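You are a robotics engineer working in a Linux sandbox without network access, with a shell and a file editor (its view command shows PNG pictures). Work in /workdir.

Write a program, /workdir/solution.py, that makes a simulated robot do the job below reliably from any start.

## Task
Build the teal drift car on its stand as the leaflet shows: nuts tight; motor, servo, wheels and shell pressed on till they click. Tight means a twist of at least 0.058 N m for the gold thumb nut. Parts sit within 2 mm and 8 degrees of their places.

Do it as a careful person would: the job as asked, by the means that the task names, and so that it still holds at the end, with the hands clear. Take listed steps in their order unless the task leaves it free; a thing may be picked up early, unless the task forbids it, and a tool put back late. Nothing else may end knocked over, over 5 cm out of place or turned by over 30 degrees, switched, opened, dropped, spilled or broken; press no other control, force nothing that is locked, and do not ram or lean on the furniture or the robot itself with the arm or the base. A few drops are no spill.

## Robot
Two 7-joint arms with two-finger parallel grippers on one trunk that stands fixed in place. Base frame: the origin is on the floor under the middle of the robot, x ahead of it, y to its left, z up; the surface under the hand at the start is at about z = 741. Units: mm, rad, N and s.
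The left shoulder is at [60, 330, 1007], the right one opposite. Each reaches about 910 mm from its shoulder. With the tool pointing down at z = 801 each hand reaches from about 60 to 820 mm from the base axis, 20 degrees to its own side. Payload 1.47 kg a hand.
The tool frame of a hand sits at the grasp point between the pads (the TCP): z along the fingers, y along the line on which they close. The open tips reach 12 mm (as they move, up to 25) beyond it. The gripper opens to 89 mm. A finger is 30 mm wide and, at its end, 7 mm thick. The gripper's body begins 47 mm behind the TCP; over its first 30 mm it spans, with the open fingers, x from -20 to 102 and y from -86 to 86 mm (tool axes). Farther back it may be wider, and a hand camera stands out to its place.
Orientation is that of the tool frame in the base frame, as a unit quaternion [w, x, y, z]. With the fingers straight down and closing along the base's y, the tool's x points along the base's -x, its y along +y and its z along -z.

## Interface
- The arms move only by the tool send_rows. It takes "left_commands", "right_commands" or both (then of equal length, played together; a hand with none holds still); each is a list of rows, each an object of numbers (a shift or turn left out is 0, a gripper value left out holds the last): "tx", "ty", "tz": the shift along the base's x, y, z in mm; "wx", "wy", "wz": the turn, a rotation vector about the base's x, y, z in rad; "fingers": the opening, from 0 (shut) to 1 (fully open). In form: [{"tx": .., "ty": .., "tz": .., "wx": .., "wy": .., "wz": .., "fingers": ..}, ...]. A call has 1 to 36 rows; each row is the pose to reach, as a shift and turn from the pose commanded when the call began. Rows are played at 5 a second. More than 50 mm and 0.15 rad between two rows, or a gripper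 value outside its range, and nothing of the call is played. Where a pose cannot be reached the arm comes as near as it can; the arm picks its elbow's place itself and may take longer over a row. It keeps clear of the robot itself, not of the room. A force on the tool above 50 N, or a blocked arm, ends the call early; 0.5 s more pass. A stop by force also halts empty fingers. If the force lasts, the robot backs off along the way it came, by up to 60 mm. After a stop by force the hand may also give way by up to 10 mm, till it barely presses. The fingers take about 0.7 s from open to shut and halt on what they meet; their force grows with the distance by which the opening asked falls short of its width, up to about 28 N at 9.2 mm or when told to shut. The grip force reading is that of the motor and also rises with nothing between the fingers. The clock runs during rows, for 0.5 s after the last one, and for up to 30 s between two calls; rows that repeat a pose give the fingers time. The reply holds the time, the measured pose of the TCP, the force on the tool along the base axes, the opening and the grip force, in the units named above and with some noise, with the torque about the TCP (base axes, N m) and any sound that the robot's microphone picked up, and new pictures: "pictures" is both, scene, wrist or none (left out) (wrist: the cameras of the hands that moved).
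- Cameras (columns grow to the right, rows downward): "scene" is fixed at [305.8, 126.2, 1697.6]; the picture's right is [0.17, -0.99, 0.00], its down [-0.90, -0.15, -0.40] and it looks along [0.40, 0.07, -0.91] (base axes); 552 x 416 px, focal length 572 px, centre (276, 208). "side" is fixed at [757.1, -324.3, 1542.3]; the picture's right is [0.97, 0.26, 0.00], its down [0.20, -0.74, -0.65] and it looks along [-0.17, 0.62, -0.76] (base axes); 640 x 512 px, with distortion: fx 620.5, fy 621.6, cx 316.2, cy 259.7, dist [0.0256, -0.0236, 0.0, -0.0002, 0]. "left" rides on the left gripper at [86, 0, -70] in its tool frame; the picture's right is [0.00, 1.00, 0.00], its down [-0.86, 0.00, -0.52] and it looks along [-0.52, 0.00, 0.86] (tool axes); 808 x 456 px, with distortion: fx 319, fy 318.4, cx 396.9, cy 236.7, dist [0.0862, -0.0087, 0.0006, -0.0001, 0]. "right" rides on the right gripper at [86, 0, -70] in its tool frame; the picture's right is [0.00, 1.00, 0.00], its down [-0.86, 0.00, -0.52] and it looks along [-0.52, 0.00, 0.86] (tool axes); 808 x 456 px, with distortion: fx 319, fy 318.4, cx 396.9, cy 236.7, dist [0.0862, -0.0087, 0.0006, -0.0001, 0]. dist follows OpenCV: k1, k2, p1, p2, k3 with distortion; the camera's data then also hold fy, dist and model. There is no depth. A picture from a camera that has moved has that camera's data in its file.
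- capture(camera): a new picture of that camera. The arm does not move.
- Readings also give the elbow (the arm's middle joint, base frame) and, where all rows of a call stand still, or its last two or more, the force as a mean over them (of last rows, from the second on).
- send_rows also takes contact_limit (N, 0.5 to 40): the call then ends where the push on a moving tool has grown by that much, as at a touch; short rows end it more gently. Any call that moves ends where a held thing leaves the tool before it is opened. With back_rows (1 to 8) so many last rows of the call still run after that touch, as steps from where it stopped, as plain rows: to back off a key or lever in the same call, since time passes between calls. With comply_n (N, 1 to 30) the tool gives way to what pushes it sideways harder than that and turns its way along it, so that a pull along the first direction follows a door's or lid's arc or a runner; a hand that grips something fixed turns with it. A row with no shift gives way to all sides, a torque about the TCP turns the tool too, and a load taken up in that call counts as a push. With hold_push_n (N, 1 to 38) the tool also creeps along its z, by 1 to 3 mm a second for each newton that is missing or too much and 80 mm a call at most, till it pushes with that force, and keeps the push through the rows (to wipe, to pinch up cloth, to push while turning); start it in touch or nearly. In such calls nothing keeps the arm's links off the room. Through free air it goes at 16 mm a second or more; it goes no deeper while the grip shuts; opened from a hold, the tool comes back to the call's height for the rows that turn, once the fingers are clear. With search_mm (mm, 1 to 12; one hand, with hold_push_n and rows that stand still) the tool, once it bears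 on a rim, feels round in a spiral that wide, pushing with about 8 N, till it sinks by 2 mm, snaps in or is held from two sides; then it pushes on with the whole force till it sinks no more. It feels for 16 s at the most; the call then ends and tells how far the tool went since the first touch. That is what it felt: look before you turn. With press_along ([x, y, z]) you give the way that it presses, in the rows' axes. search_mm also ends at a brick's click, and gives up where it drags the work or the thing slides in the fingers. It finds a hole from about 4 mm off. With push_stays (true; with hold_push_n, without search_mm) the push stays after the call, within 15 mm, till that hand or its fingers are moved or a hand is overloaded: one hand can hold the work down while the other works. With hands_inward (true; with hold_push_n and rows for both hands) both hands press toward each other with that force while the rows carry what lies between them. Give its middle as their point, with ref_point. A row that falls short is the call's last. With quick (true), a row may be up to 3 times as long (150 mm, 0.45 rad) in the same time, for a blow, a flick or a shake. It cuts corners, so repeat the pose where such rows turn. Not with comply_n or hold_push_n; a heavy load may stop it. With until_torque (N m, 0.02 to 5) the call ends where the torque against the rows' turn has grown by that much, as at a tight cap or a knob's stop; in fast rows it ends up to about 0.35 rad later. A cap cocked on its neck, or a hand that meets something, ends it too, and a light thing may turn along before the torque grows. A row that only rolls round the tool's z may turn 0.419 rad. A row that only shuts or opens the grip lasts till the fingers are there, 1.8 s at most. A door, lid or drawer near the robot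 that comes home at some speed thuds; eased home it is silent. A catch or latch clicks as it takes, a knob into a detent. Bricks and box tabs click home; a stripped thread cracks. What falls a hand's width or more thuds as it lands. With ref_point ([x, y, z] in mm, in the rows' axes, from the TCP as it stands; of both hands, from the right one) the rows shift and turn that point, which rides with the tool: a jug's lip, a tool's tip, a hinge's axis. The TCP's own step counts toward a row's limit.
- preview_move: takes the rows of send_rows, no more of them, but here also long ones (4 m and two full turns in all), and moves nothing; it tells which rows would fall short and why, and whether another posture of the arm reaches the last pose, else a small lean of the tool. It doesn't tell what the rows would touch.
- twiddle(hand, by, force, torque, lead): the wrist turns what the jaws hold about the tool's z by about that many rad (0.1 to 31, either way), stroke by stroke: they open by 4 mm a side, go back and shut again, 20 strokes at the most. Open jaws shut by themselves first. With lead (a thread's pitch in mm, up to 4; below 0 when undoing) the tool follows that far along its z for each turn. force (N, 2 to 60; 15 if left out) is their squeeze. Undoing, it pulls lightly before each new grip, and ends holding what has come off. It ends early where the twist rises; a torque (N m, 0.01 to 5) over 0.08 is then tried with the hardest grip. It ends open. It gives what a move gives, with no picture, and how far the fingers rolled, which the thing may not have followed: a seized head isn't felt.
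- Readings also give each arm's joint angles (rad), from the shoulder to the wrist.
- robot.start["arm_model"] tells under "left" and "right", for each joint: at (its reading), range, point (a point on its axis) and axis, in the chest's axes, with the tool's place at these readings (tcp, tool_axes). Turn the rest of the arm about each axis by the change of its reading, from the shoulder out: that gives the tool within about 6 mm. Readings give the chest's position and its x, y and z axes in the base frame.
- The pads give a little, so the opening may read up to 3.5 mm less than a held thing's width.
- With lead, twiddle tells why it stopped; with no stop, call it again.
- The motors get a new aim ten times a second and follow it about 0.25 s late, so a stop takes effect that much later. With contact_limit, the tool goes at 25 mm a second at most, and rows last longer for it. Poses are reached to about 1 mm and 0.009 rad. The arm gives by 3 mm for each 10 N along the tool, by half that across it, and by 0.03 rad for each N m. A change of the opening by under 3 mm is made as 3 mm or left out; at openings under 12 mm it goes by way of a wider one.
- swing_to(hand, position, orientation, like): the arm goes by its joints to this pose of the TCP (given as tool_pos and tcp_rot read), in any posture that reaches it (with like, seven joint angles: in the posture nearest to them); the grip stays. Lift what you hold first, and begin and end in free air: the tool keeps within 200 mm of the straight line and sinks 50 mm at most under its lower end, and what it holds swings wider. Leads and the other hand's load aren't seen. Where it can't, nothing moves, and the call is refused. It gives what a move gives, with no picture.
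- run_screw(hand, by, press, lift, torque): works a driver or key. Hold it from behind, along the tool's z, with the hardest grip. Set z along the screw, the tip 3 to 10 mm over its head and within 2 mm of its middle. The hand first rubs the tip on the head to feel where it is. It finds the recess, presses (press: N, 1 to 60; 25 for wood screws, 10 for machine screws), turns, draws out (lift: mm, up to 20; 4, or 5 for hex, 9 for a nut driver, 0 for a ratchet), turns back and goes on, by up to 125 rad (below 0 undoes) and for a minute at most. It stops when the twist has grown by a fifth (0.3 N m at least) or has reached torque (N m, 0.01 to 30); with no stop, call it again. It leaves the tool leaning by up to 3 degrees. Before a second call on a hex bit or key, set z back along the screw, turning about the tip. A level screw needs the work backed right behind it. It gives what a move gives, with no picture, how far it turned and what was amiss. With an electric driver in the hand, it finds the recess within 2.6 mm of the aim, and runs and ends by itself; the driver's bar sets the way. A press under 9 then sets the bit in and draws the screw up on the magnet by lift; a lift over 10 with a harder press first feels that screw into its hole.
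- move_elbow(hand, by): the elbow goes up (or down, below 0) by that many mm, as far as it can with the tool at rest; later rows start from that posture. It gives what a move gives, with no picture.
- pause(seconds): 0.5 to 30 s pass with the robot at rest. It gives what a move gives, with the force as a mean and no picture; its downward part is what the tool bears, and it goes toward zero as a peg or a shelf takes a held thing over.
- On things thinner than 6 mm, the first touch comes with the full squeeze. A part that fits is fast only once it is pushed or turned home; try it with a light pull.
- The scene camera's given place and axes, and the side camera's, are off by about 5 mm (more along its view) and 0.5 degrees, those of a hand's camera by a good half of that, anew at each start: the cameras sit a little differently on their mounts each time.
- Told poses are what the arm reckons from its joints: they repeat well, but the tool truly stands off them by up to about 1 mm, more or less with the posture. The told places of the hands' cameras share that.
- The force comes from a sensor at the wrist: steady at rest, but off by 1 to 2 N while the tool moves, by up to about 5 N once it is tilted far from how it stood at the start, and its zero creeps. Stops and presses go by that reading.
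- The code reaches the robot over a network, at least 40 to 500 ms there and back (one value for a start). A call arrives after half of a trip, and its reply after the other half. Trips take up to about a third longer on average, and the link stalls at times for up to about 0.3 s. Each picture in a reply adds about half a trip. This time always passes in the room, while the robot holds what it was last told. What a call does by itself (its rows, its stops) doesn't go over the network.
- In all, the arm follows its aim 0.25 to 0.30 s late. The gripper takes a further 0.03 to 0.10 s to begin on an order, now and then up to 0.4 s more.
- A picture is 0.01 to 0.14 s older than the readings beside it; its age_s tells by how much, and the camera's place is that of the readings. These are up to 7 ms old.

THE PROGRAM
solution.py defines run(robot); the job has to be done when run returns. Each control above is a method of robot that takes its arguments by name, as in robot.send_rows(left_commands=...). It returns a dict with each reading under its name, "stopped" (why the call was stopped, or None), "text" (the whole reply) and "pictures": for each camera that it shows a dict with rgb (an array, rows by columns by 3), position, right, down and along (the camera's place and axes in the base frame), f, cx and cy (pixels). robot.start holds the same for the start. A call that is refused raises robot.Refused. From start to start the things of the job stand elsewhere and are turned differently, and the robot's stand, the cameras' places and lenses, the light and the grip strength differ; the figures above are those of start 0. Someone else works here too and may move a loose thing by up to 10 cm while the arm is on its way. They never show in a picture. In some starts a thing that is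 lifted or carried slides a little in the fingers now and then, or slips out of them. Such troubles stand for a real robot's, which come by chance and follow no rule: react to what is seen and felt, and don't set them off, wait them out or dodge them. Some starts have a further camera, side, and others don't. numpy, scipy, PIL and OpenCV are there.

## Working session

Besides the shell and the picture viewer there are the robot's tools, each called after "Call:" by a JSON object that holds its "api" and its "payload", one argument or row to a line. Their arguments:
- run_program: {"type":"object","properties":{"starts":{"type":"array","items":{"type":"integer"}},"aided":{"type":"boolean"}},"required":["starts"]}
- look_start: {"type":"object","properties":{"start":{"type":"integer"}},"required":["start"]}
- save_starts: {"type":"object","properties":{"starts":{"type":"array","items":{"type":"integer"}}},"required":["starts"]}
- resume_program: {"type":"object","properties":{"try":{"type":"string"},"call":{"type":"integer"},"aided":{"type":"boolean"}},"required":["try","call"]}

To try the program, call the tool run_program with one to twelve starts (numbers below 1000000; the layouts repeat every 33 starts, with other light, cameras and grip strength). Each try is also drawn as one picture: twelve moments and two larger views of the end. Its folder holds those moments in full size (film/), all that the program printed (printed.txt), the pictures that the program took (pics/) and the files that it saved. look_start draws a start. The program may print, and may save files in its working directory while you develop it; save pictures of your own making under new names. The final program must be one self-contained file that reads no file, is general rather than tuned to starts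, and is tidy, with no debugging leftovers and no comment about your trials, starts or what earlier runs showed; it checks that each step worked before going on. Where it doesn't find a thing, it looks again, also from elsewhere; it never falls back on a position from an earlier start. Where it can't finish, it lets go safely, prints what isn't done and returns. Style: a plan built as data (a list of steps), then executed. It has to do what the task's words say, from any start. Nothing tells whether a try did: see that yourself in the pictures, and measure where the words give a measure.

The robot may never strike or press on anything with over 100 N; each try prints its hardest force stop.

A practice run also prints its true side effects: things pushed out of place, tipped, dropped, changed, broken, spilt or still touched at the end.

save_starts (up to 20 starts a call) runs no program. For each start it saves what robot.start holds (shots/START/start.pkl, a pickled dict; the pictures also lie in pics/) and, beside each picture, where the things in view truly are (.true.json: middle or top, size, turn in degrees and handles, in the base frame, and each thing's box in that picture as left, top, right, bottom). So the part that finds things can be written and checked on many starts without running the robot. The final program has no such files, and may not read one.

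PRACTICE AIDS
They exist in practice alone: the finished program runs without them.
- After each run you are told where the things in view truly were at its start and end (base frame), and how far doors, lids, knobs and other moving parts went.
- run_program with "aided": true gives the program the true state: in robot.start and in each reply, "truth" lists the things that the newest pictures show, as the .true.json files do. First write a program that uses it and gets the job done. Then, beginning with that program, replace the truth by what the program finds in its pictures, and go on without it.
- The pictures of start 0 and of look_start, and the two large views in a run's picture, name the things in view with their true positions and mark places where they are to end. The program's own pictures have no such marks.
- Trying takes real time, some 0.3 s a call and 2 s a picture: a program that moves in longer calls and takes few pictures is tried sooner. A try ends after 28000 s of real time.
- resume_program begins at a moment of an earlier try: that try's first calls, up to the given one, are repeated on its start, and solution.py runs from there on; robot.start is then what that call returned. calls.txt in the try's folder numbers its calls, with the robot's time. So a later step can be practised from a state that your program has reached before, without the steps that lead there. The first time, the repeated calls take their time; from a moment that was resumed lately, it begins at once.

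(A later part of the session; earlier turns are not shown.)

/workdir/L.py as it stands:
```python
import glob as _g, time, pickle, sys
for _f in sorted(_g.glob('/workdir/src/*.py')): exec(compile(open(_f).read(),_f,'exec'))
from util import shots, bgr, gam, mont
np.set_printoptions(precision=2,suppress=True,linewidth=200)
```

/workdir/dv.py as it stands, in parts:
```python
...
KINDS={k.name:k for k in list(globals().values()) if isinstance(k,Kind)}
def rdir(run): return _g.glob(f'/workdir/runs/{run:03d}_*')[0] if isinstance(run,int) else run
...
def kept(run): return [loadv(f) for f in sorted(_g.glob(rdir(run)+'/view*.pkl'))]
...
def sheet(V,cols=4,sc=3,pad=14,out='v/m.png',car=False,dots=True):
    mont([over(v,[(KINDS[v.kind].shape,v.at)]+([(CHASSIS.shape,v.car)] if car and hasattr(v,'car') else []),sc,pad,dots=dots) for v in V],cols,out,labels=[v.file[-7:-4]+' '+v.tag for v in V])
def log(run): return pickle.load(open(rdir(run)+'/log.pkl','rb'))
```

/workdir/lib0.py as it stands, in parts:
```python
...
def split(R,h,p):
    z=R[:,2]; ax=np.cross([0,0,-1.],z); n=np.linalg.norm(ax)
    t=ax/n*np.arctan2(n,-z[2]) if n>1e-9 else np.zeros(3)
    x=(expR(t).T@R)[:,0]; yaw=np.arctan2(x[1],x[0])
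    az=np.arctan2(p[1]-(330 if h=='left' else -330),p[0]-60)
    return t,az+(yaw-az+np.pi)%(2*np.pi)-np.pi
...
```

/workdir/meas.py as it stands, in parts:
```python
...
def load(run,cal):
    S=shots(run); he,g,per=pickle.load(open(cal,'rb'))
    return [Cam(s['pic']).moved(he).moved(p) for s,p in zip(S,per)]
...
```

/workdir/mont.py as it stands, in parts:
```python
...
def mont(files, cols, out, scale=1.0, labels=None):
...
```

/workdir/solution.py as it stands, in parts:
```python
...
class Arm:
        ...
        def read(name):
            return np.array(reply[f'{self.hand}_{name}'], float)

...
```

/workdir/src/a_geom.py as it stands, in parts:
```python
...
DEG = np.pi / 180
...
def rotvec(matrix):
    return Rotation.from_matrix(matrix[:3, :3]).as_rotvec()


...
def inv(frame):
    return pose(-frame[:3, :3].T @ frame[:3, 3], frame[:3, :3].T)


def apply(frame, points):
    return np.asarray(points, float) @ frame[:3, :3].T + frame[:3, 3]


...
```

View /workdir/runs/016_start43/film.png

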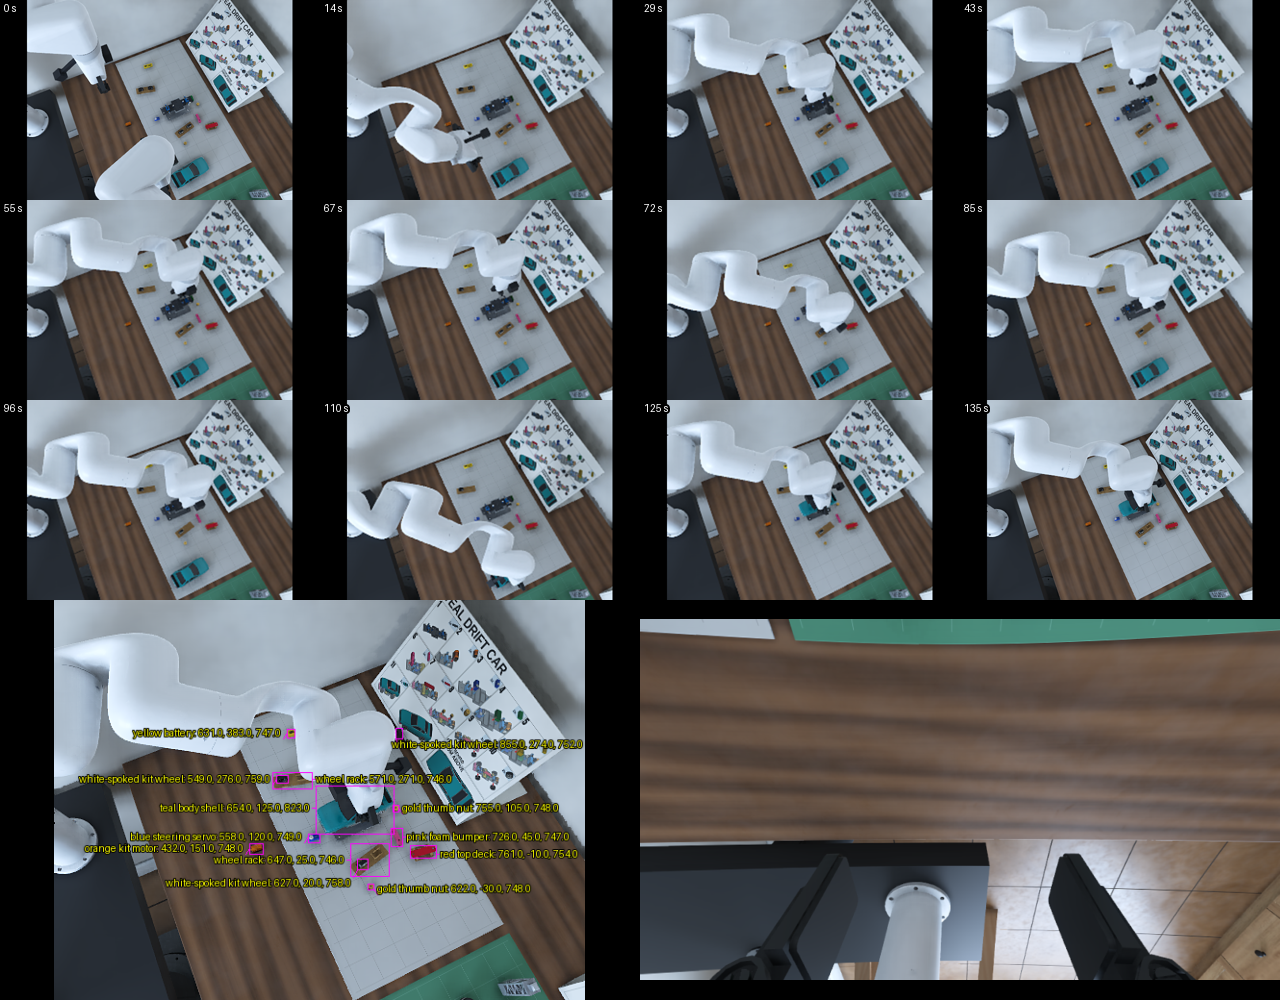

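```bash
cd /workdir
ls -l --time-style=full-iso runs/015*/view001.pkl runs/015*/view0[12][05].pkl runs/015*/log.pkl runs/016*/view001.pkl runs/016*/log.pkl runs/01[56]*/solution.py runs/01[56]*/film.png | awk '{print $7,$9}'
cat > t.py <<'E'
exec(open('dv.py').read())
for i,(n,kw,r) in enumerate(log(16)):
    if 72<i<92 and 'left_gripper_width' in r: print(i+1,n,r['time_s'],r['left_gripper_width'],r['left_grip_force'],r['stopped'],r.get('heard'))
for i,(n,kw,r) in enumerate(log(15)):
    if 78<i<88 and 'left_gripper_width' in r: print(i+124,n,r['time_s'],r['left_gripper_width'],r['left_grip_force'],r['stopped'],r.get('heard'))
V=[v for v in kept(15) if v.tag in('near','gripped','lifted')]
sheet(V,3,4,16)
E
python3 t.py
```

```text
00:00:00.000000000 runs/015_start2/film.png
08:24:39.736738698 runs/015_start2/log.pkl
08:16:34.320197826 runs/015_start2/solution.py
08:18:06.740756347 runs/015_start2/view001.pkl
08:18:35.465544494 runs/015_start2/view010.pkl
08:18:55.180754172 runs/015_start2/view015.pkl
08:19:10.481074981 runs/015_start2/view020.pkl
08:19:26.492752766 runs/015_start2/view025.pkl
00:00:00.000000000 runs/016_start43/film.png
08:27:15.100731721 runs/016_start43/log.pkl
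08:25:13.966993447 runs/016_start43/solution.py
08:25:42.266719614 runs/016_start43/view001.pkl
74 send_rows 100.5 71.2 0.0 None None
75 swing_to 103.2 71.2 0.0 None None
76 swing_to 106.9 71.2 0.0 None None
78 send_rows 108.2 71.2 0.2 None None
80 send_rows 109.8 71.2 0.1 None None
81 send_rows 111.5 56.0 21.5 None None
83 send_rows 113.7 56.0 20.8 None None
85 swing_to 117.7 56.4 18.0 None None
86 swing_to 118.6 56.4 17.2 None None
88 send_rows 120.2 61.2 28.0 None None
90 send_rows 121.3 61.6 27.8 None None
91 send_rows 123.7 61.6 27.8 None None
92 send_rows 124.7 61.6 27.8 None None
203 send_rows 241.1 24.9 0.2 None None
204 send_rows 242.3 12.9 23.2 None None
206 send_rows 244.1 3.6 0.2 stopped in row 6 (left hand): the held thing left the tool; the commanded pose is now the measured one None
208 swing_to 246.0 3.6 0.1 None None
210 send_rows 247.7 3.6 0.0 None None
```

View /workdir/v/m.png

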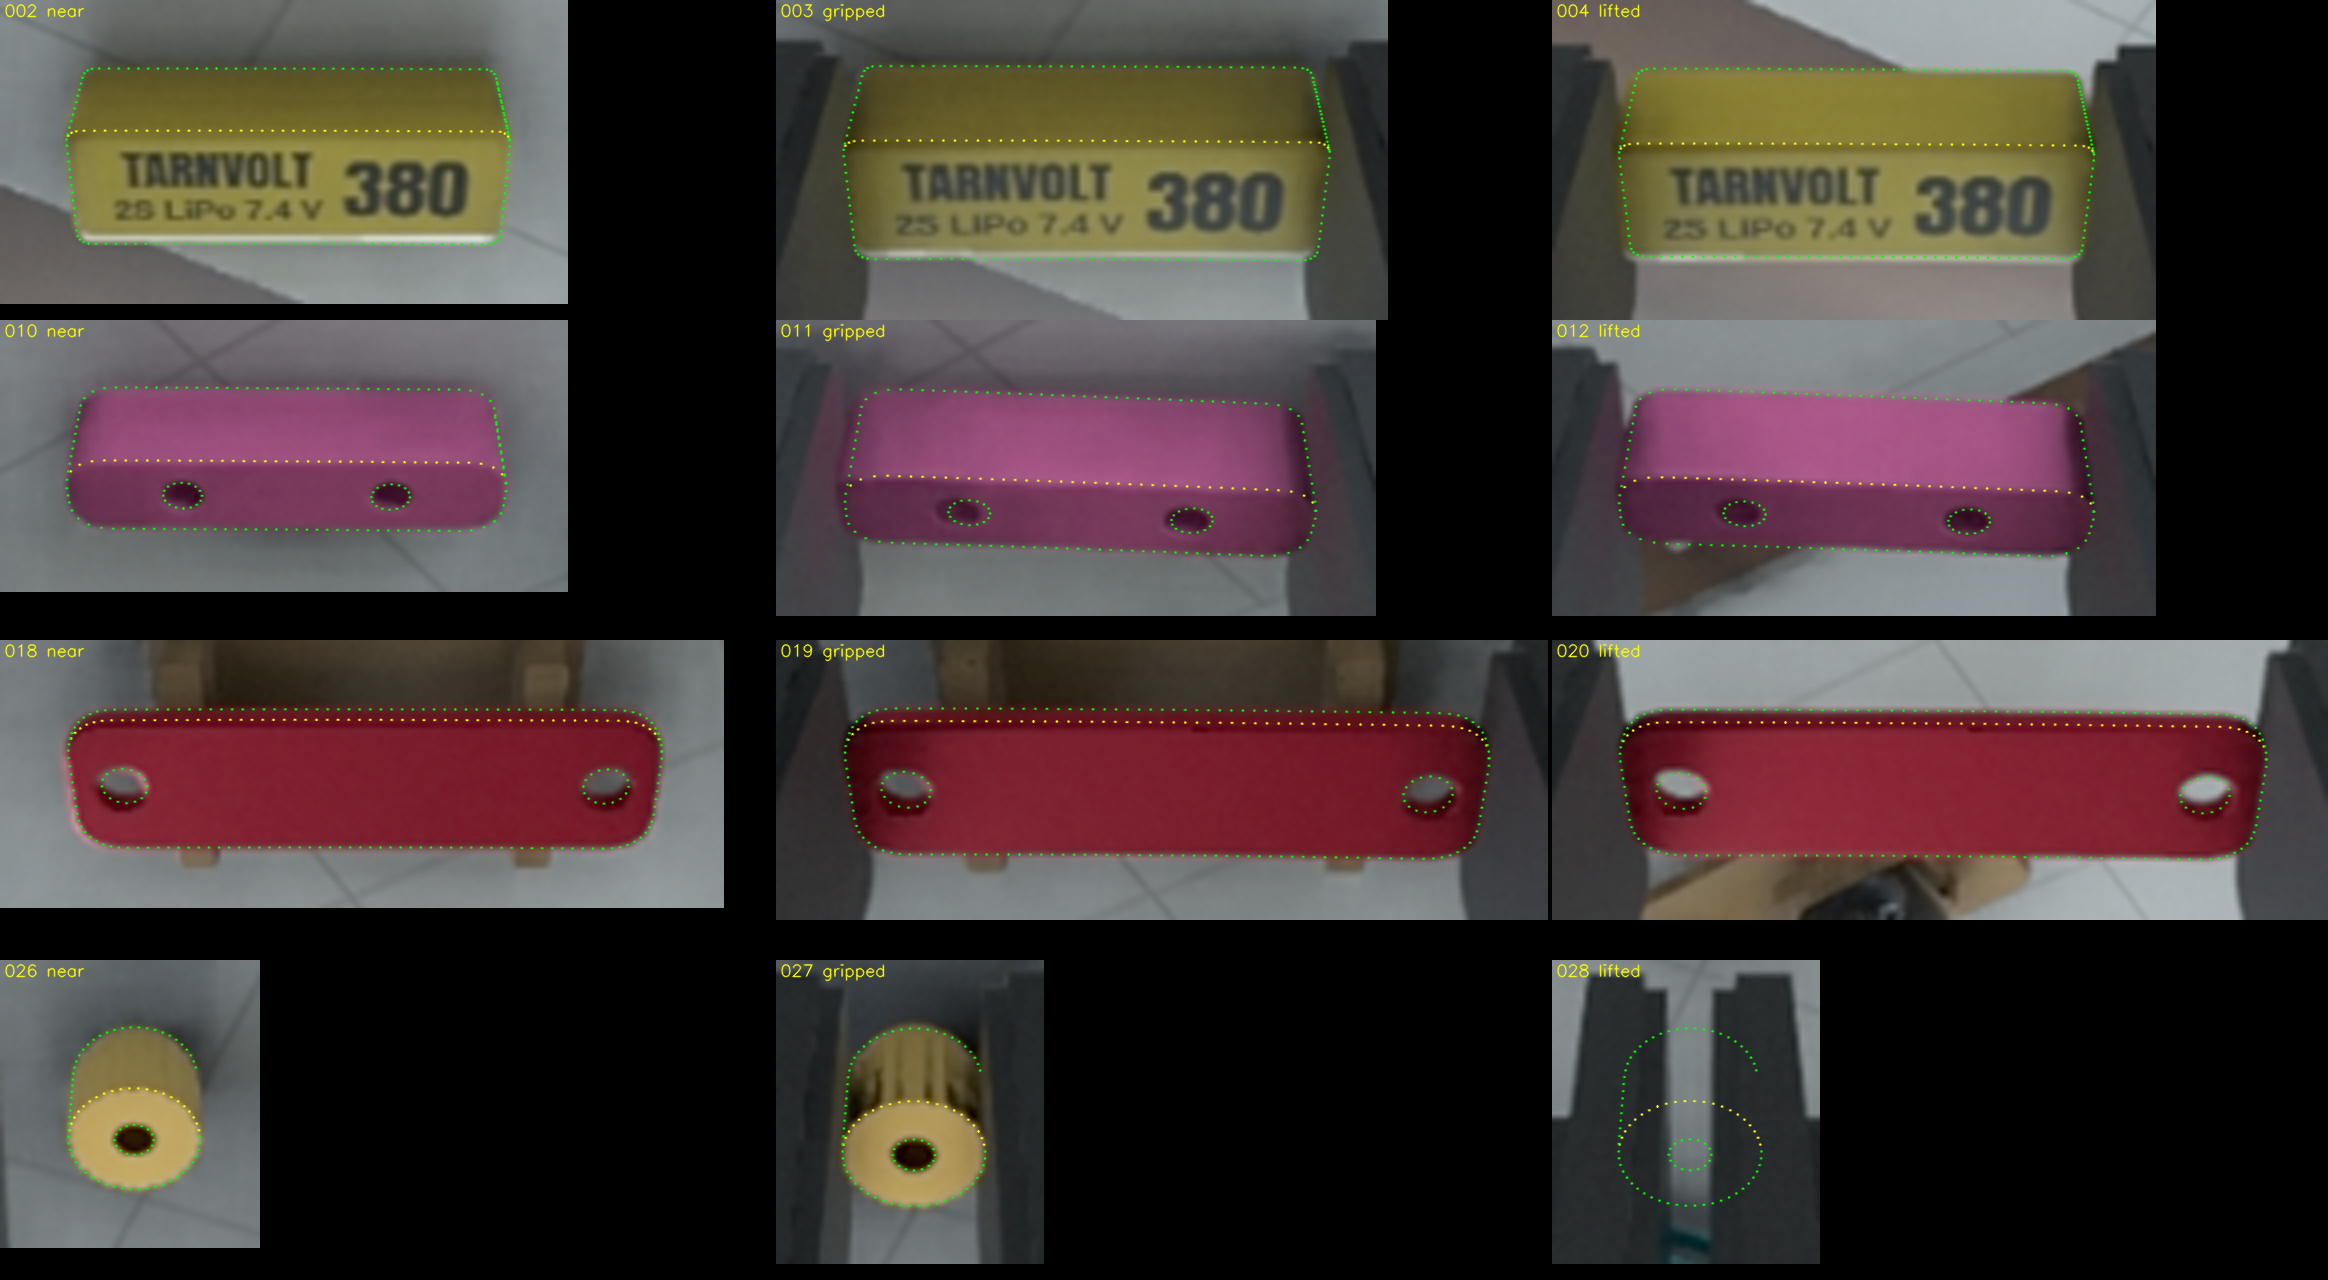

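```bash
cd /workdir && cat > t.py <<'E'
exec(open('dv.py').read())
V=[v for v in kept(15) if getattr(v,'kind','')=='bumper' and v.tag in('seat','pressed','result')]
sheet(V,2,4,45,car=True)
V=[v for v in kept(16) if getattr(v,'kind','')=='wheel']
sheet(V,4,4,25,out='v/m2.png')
E
python3 t.py
```

```text
(no output)
```

View /workdir/v/m.png

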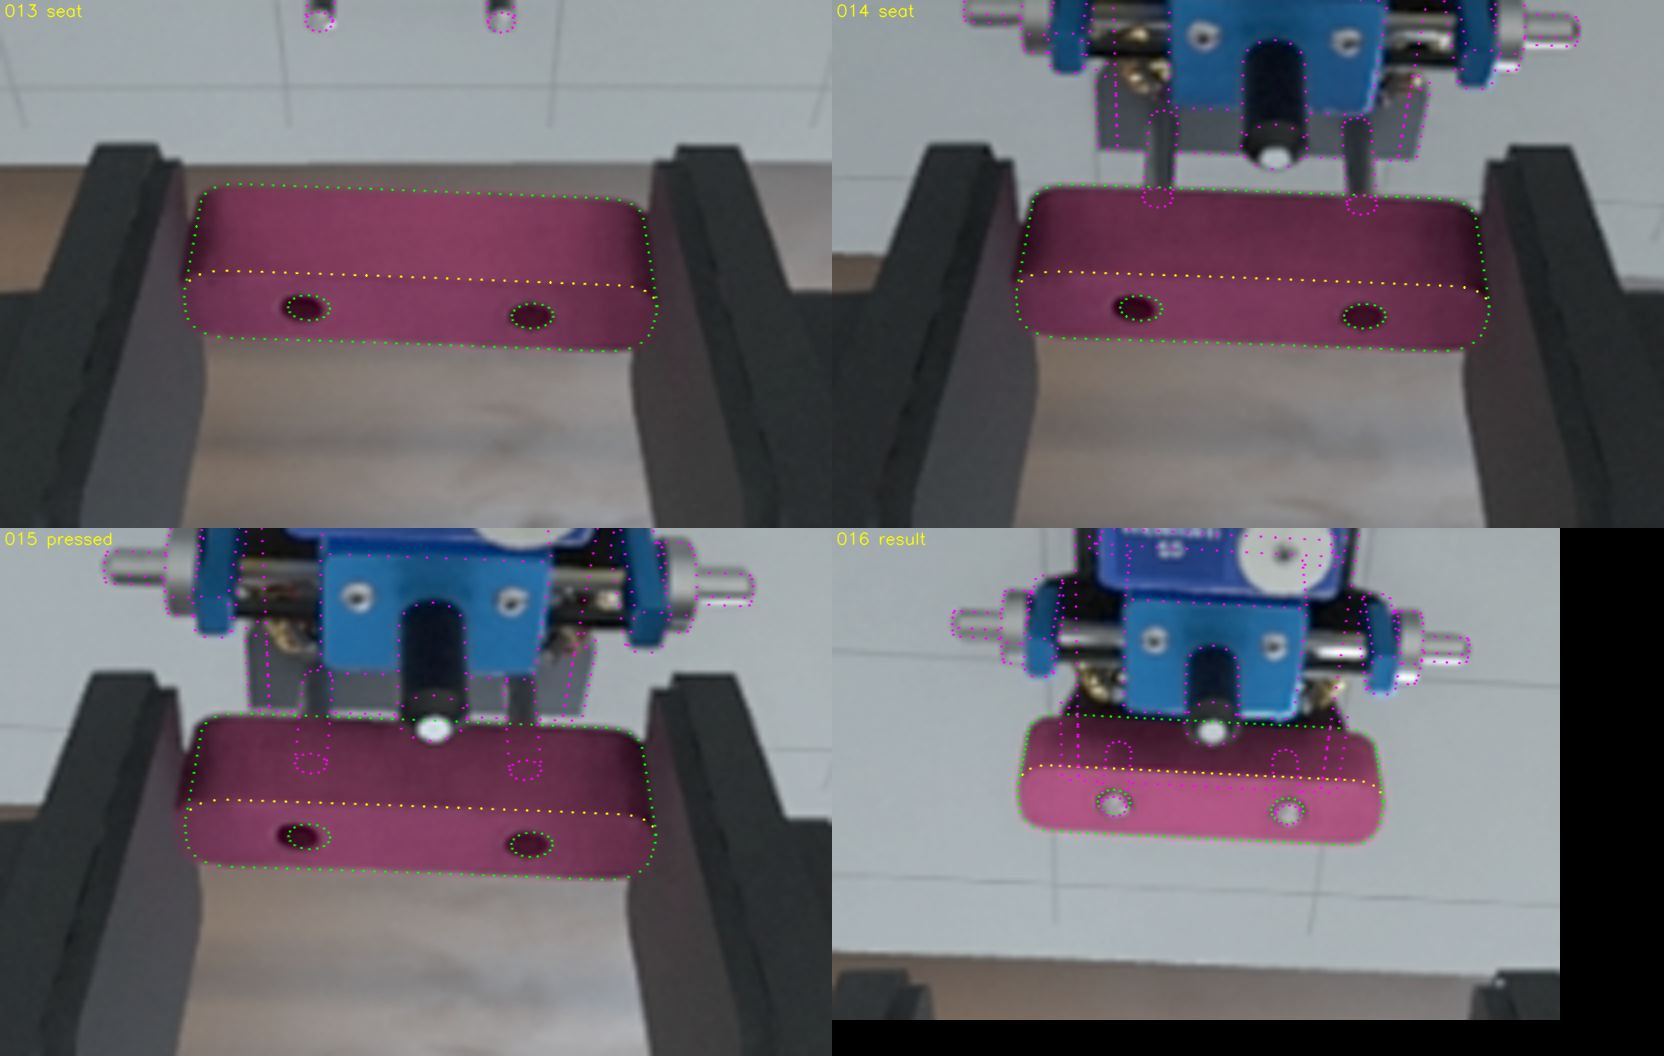

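View /workdir/v/m2.png

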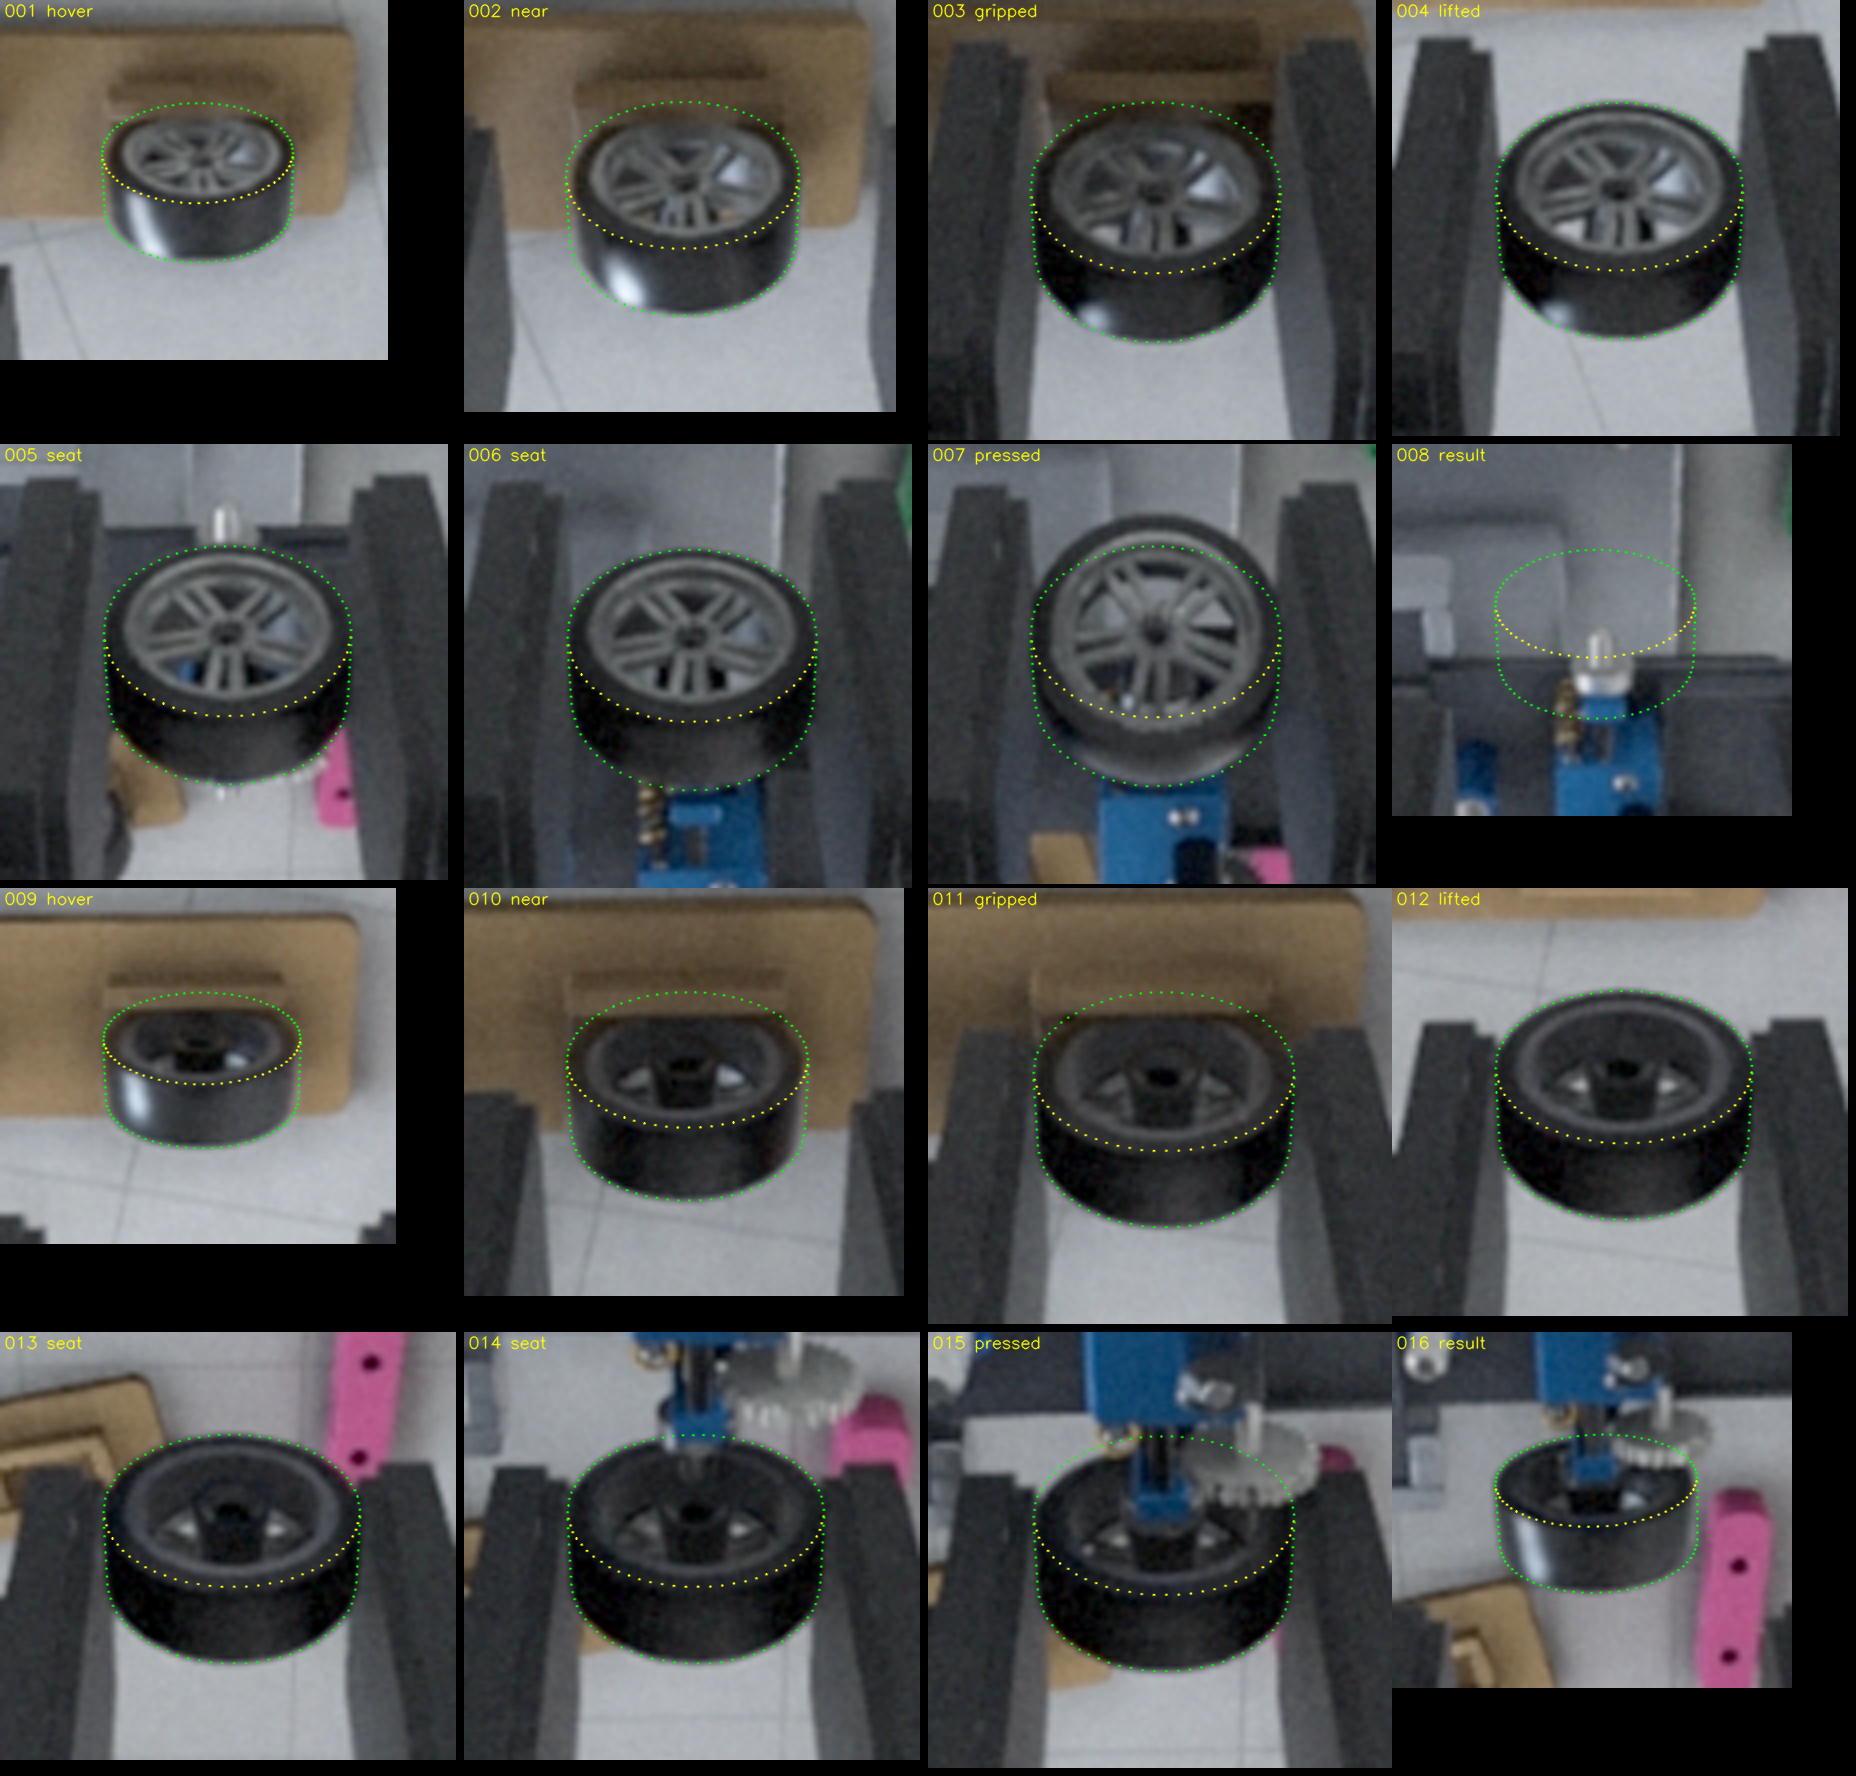

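```bash
cd /workdir && cat > t.py <<'E'
exec(open('dv.py').read())
for run in (16,15,14):
    V=kept(run); Lg=[r for n,kw,r in log(run) if n=='capture']
    st=pickle.load(open(_g.glob(rdir(run)+'/state_*.pkl')[0],'rb')); print('run',run,'car',st['car'][:3,3],rotvec(st['car'])/DEG,'level',st['level'],len(V),len(Lg))
    if run==16: Lg=Lg[6:]
    if run==14: continue
    for v,r in zip(V,Lg):
        k=KINDS[v.kind]; mid=apply(v.at,k.middle)
        T=[t for t in r.get('truth',[]) if v.kind.split()[-1] in t['name'] and 'rack' not in t['name'] and 'rest' not in t['name']]
        if not T: continue
        t=min(T,key=lambda t:np.linalg.norm(t['centre']-mid))
        ch=[np.array(t['centre']) for t in r['truth'] if 'chassis' in t['name']]
        print(v.kind[:7],v.tag.ljust(8),'fit-truth',mid-t['centre'],'truth in tool',apply(inv(v.tool),t['centre']),'fit in tool',apply(inv(v.tool),mid),t['tilt'],t['yaw'],ch)
        if v.tag=='twiddled': break
E
python3 t.py
```

```text
run 16 car [655.77 124.47 797.36] [-0.06 -0.04 -0.08] level 742.27004603441 24 30
wheel hover    fit-truth [ 0.07 -0.66  0.25] truth in tool [-3.92 -0.57 66.21] fit in tool [-4.54 -0.34 65.96] 90 -14.0 [array([656., 125., 810.])]
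wheel near     fit-truth [ 0.21 -0.43  0.23] truth in tool [-3.13 -0.97 32.38] fit in tool [-3.5  -0.66 32.16] 90 -14.0 [array([656., 125., 810.])]
wheel gripped  fit-truth [-0.23 -1.72 -0.75] truth in tool [-3.16 -0.12 20.47] fit in tool [-4.88  0.08 21.23] 90 166.0 [array([656., 125., 810.])]
wheel lifted   fit-truth [ 0.29 -2.26 -2.41] truth in tool [-4.04 -0.75 19.78] fit in tool [-6.15  0.08 22.19] 90 166.0 [array([656., 125., 810.])]
wheel seat     fit-truth [ 0.72 -2.96 -2.03] truth in tool [-3.34 -0.65 19.67] fit in tool [-6.29  0.08 21.7 ] 90 -175.0 [array([656., 125., 810.])]
wheel seat     fit-truth [ 0.48 -2.16 -1.7 ] truth in tool [-3.53 -0.36 19.27] fit in tool [-5.69  0.12 20.98] 90 -175.0 [array([656., 125., 810.])]
wheel pressed  fit-truth [ 0.18 -4.32 -2.08] truth in tool [-0.57 -0.12 19.12] fit in tool [-4.88  0.08 21.23] 65 -107.0 [array([656., 124., 811.])]
wheel result   fit-truth [ 31.16 120.44  48.65] truth in tool [-120.67  -31.01  110.6 ] fit in tool [-0.97 -0.68 59.67] 90 -168.0 [array([655., 125., 810.])]
wheel hover    fit-truth [ 0.69 -1.58  0.25] truth in tool [ 8.76  0.43 67.21] fit in tool [ 7.07  0.77 66.95] 90 -168.0 [array([655., 125., 810.])]
wheel near     fit-truth [ 0.83 -0.54  0.21] truth in tool [ 8.65 -1.21 33.6 ] fit in tool [ 7.95 -0.51 33.39] 90 -168.0 [array([655., 125., 810.])]
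wheel gripped  fit-truth [ 0.13 -0.93 -0.8 ] truth in tool [ 8.45  0.2  21.2 ] fit in tool [ 7.51  0.13 22.  ] 90 12.0 [array([655., 125., 810.])]
wheel lifted   fit-truth [ 0.47 -2.37 -1.98] truth in tool [ 8.44  0.18 21.29] fit in tool [ 6.02  0.14 23.27] 90 12.0 [array([655., 125., 810.])]
wheel seat     fit-truth [ 0.04 -1.87 -2.09] truth in tool [ 7.91  0.1  21.21] fit in tool [ 6.04  0.14 23.29] 90 0.0 [array([655., 125., 810.])]
wheel seat     fit-truth [-0.07 -2.63 -2.16] truth in tool [ 8.63  0.18 21.15] fit in tool [ 6.    0.14 23.31] 90 2.0 [array([655., 125., 810.])]
wheel pressed  fit-truth [ 0.39 -0.03 -1.33] truth in tool [ 7.53 -0.25 20.67] fit in tool [ 7.51  0.13 22.  ] 88 -53.0 [array([656., 126., 812.])]
wheel result   fit-truth [ 0.95 -0.44 -0.19] truth in tool [ 3.97 -1.38 60.02] fit in tool [ 3.53 -0.43 60.22] 90 1.0 [array([655., 125., 810.])]
shell hover    fit-truth [ 0.69 -0.51 -2.94] truth in tool [ 0.11 -0.52 48.45] fit in tool [-0.53 -1.08 51.4 ] 0 95.0 []
shell near     fit-truth [ 0.88 -0.43 -3.14] truth in tool [ 0.48  0.47 14.18] fit in tool [-0.38 -0.03 17.32] 0 95.0 []
shell gripped  fit-truth [ 0.79 -0.45 -3.03] truth in tool [1.08 0.4  2.59] fit in tool [ 0.33 -0.11  5.62] 0 95.0 []
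shell lifted   fit-truth [ 0.67 -0.05 -2.23] truth in tool [ 0.94 -0.02  3.22] fit in tool [ 0.28 -0.12  5.44] 0 95.0 []
shell seat     fit-truth [-0.39 -0.77 -2.84] truth in tool [ 1.15 -0.8   1.97] fit in tool [ 0.77 -0.03  4.81] 0 -90.0 [array([655., 125., 810.])]
shell seat     fit-truth [ 0.17 -0.33 -2.92] truth in tool [ 0.64 -0.14  1.35] fit in tool [0.82 0.18 4.27] 0 -90.0 [array([655., 125., 810.])]
shell pressed  fit-truth [-0.83 -0.58 -4.07] truth in tool [ 1.16 -0.69  1.56] fit in tool [ 0.33 -0.11  5.62] 0 -90.0 [array([656., 125., 810.])]
shell result   fit-truth [-1.17 -0.71 -1.41] truth in tool [ 2.66 -0.43 35.48] fit in tool [ 1.51  0.28 36.9 ] 0 -90.0 [array([655., 125., 810.])]
run 15 car [655.63 175.64 796.78] [-0.19 -0.06  0.05] level 741.8373882882128 39 39
battery hover    fit-truth [-0.64 -0.05 -0.09] truth in tool [-0.09  0.36 68.47] fit in tool [-0.67  0.1  68.56] 0 -61.0 [array([656., 176., 810.])]
battery near     fit-truth [-0.47 -0.32 -0.04] truth in tool [ 0.64 -0.52 36.15] fit in tool [ 0.07 -0.46 36.19] 0 -61.0 [array([656., 176., 810.])]
battery gripped  fit-truth [-0.66 -0.66 -1.06] truth in tool [ 0.8   0.01 22.66] fit in tool [-0.09  0.27 23.72] 0 -61.0 [array([656., 176., 810.])]
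battery lifted   fit-truth [-1.99 -1.26 -2.87] truth in tool [ 0.65  0.27 23.05] fit in tool [-1.7   0.42 25.93] 0 -61.0 [array([656., 176., 810.])]
battery seat     fit-truth [-2.08  1.03 -3.01] truth in tool [ 0.76  0.88 22.66] fit in tool [-1.32 -0.15 25.67] 0 -90.0 [array([656., 176., 810.])]
battery seat     fit-truth [-0.91  0.15 -0.92] truth in tool [ 0.49  0.39 23.33] fit in tool [-0.42  0.23 24.24] 0 -90.0 [array([656., 176., 810.])]
battery pressed  fit-truth [-0.83  0.06 -0.1 ] truth in tool [ 0.74  0.33 23.61] fit in tool [-0.09  0.27 23.72] 0 -90.0 [array([656., 176., 810.])]
battery result   fit-truth [0.67 0.68 1.1 ] truth in tool [ 0.02  0.26 58.86] fit in tool [ 0.7  -0.41 57.76] 0 -90.0 [array([656., 176., 810.])]
bumper hover    fit-truth [ 0.09  0.46 -0.31] truth in tool [ 6.55 -0.15 66.98] fit in tool [ 6.18  0.05 67.37] 0 -36.0 [array([656., 176., 810.])]
bumper near     fit-truth [ 0.07  0.46 -0.33] truth in tool [ 5.82 -0.06 34.26] fit in tool [ 5.48  0.15 34.65] 0 -36.0 [array([656., 176., 810.])]
bumper gripped  fit-truth [ 1.17  2.65 -2.22] truth in tool [ 3.06  0.21 19.95] fit in tool [ 0.65  0.84 22.62] 3 -36.0 [array([656., 176., 810.])]
bumper lifted   fit-truth [ 1.05  2.05 -1.51] truth in tool [ 3.29  0.13 20.01] fit in tool [ 1.31  0.51 21.88] 3 -36.0 [array([656., 176., 810.])]
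bumper seat     fit-truth [-2.14 -0.08 -1.68] truth in tool [ 2.87  0.43 20.3 ] fit in tool [ 1.04  0.5  22.33] 3 90.0 [array([656., 176., 810.])]
bumper seat     fit-truth [-2.15 -0.2  -1.83] truth in tool [ 2.9   0.43 20.08] fit in tool [ 1.1   0.52 22.26] 3 93.0 [array([656., 176., 810.])]
bumper pressed  fit-truth [-2.47 -0.16 -2.15] truth in tool [ 2.71  0.81 20.07] fit in tool [ 0.65  0.84 22.62] 3 93.0 [array([656., 176., 810.])]
bumper result   fit-truth [-0.78  0.16 -0.99] truth in tool [10.14 -0.13 64.28] fit in tool [ 9.54 -0.34 65.38] 0 90.0 [array([656., 176., 810.])]
top dec hover    fit-truth [ 0.46 -0.1  -0.37] truth in tool [ 0.24 -0.62 63.39] fit in tool [ 0.38 -0.18 63.76] 0 -120.0 [array([656., 176., 810.])]
top dec near     fit-truth [ 0.71  0.62 -0.26] truth in tool [-0.63  0.51 28.32] fit in tool [ 0.26  0.8  28.58] 0 -120.0 [array([656., 176., 810.])]
top dec gripped  fit-truth [-0.27  0.29 -0.04] truth in tool [ 0.16  0.72 17.79] fit in tool [ 0.27  0.34 17.83] 1 -121.0 [array([656., 176., 810.])]
top dec lifted   fit-truth [ 0.22 -0.08  0.01] truth in tool [ 0.43  0.13 17.53] fit in tool [ 0.46  0.35 17.52] 1 -121.0 [array([656., 176., 810.])]
top dec seat     fit-truth [ 0.16  0.64 -0.19] truth in tool [-0.37  0.28 17.53] fit in tool [ 0.28  0.44 17.72] 1 -90.0 [array([656., 176., 810.])]
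top dec seat     fit-truth [ 0.61  1.1  -0.65] truth in tool [-0.8  -0.18 17.11] fit in tool [ 0.31  0.44 17.75] 1 -89.0 [array([656., 176., 810.])]
top dec pressed  fit-truth [ 0.26  0.23 -0.69] truth in tool [ 0.05  0.08 17.15] fit in tool [ 0.27  0.34 17.83] 0 -89.0 [array([656., 176., 810.])]
top dec result   fit-truth [0.24 0.41 0.26] truth in tool [-0.22  0.22 58.25] fit in tool [ 0.19  0.47 57.99] 0 -90.0 [array([656., 176., 810.])]
nut hover    fit-truth [ 0.35  0.43 -0.31] truth in tool [-0.86 -0.13 67.67] fit in tool [-0.59  0.35 67.99] 0 22.0 [array([656., 176., 810.])]
nut near     fit-truth [ 0.02  0.63 -0.39] truth in tool [-0.08 -0.53 34.39] fit in tool [ 0.5  -0.28 34.77] 0 22.0 [array([656., 176., 810.])]
nut gripped  fit-truth [ 0.52 -0.28 -1.39] truth in tool [ 0.01 -0.17 21.77] fit in tool [-0.44  0.2  23.16] 0 22.0 [array([656., 176., 810.])]
nut lifted   fit-truth [ 0.18 -0.63 38.9 ] truth in tool [ 0.21  0.21 62.07] fit in tool [-0.42  0.22 23.16] 0 16.0 [array([656., 176., 810.])]
nut seat     fit-truth [-122.28 -194.84  102.54] truth in tool [194.65 122.63 125.01] fit in tool [-0.46  0.23 23.13] 0 16.0 [array([656., 176., 810.])]
nut seat     fit-truth [-122.24 -193.14   79.55] truth in tool [193.28 122.89 102.15] fit in tool [ 0.01  0.23 23.57] 0 16.0 [array([656., 176., 810.])]
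nut pressed  fit-truth [-122.72 -194.31   66.56] truth in tool [194.57 122.86  87.77] fit in tool [-0.44  0.2  23.16] 0 16.0 [array([655., 176., 810.])]
nut twiddled fit-truth [-122.44 -194.34   67.31] truth in tool [ 186.67 -133.31   89.33] fit in tool [-0.25  0.67 22.99] 0 16.0 [array([656., 175., 810.])]
run 14 car [655.63 175.64 796.78] [-0.19 -0.06  0.05] level 741.8373882882128 63 65
```

```bash
cd /workdir
cat dims.py; cat > t.py <<'E'
exec(open('dv.py').read())
V=kept(16)
ims=[]
for k in (3,11,12):
    v=V[k]; ims.append(cv2.resize(gam(v.rgb[:,:,::-1],0.6)[0:330,200:620],None,fx=2,fy=2,interpolation=cv2.INTER_CUBIC))
v=V[8];ims.append(cv2.resize(gam(v.rgb[:,:,::-1],0.6)[0:330,200:620],None,fx=2,fy=2,interpolation=cv2.INTER_CUBIC))
mont(ims,2,'v/m.png')
E
python3 t.py
```

```text
import sys
exec(open('dv.py').read())
np.set_printoptions(precision=2,suppress=True,linewidth=200)
def views(run,per=None):
    he,g,p=pickle.load(open('cal5.pkl','rb')); S=shots(run)
    return [View(s['pic'],nudged(nudged(np.eye(4),he),p[i] if run==5 else np.zeros(6))) for i,s in enumerate(S)]
def fitdims(V,build,par,T,sig=0.5,tsig=(2,2,1,.3,.3,2),reaches=(3,2,1.5,1.2,1.2,1.0),vsig=None):
    keys=list(par); x0=np.array([par[k] for k in keys],float); x=x0.copy(); T0=T; n=len(keys); nv=len(V); dv=np.zeros((nv,3))
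    for reach in reaches:
        sh=build(**dict(zip(keys,x))); dP=[]
        for e in np.eye(n):
            for eps in (1e-4,-1e-4,1e-6):
                c=build(**dict(zip(keys,x+eps*e))).points
                if c.shape==sh.points.shape: break
            dP.append((c-sh.points)/eps)
        dP=np.array(dP); J=[];E=[];W=[]
        for k,v in enumerate(V):
            idx,o=sh.seen_edges(apply(inv(T),v.eye)); m=v.shows(apply(T,sh.points[idx])); idx=idx[m];o=o[m]
            if len(idx)<10: continue
            px,nr,w=find_edges(v,sh,shifted(T,dv[k]),idx,o,reach)
            f=lambda s:((v.project(apply(nudged(T,s[:6]),sh.points[idx]+np.tensordot(s[9:],dP[:,idx],1))+dv[k]+s[6:9])-px)*nr).sum(1)
            e,j=jacobian(f,9+n); jj=np.zeros((len(e),6+n+3*nv)); jj[:,:6]=j[:,:6]; jj[:,6:6+n]=j[:,9:]; jj[:,6+n+3*k:9+n+3*k]=j[:,6:9]
            J.append(jj);E.append(e);W.append(w*np.where(o,1,.5))
        J=np.vstack(J);E=np.concatenate(E);W=np.concatenate(W)
        pw=1/np.r_[tsig,np.full(n,sig),np.full(3*nv,vsig or 0.12)]**2; off=np.r_[step_between(T0,T),x-x0,dv.ravel()]; s=np.zeros(len(pw))
        for tol in np.geomspace(reach,.35,6):
            w=W/(1+((E+J@s)/tol)**2)**2/.5**2; H=(J.T*w)@J+np.diag(pw); s=-np.linalg.solve(H,(J.T*w)@E+pw*off)
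        T=nudged(T,s[:6]); x=x+s[6:6+n]; dv+=s[6+n:].reshape(-1,3)
    sd=np.sqrt(np.diag(np.linalg.inv(H)))[6:6+n]
    print('pose',T[:3,3],rotvec(T)/DEG,'mad',np.median(abs((E+J@s)[W>.2])).round(3))
    print(', '.join(f'{k}={v:.2f}'+('?' if s>.12 else '') for k,v,s in zip(keys,x,sd)))
    return build(**dict(zip(keys,x))),T
def overlay(v,sh,T,sc=3,pad=12,g=0.7):
    idx,o=sh.seen_edges(apply(inv(T),v.eye)); P=apply(T,sh.points[idx]); px=v.project(P); m=v.shows(P)
    if m.sum()==0: return np.zeros((10,10,3),np.uint8)
    lo=np.maximum(px[m].min(0)-pad,0).astype(int); hi=np.minimum(px[m].max(0)+pad,v.size).astype(int)
    im=cv2.resize(gam(v.rgb[lo[1]:hi[1],lo[0]:hi[0],::-1],g),None,fx=sc,fy=sc,interpolation=cv2.INTER_CUBIC)
    for p,oo in zip(px[m],o[m]): cv2.circle(im,tuple((((p-lo+.5)*sc-.5)*16).astype(int)),12,(0,255,0) if oo else (0,255,255),-1,cv2.LINE_AA,4)
    return im
```

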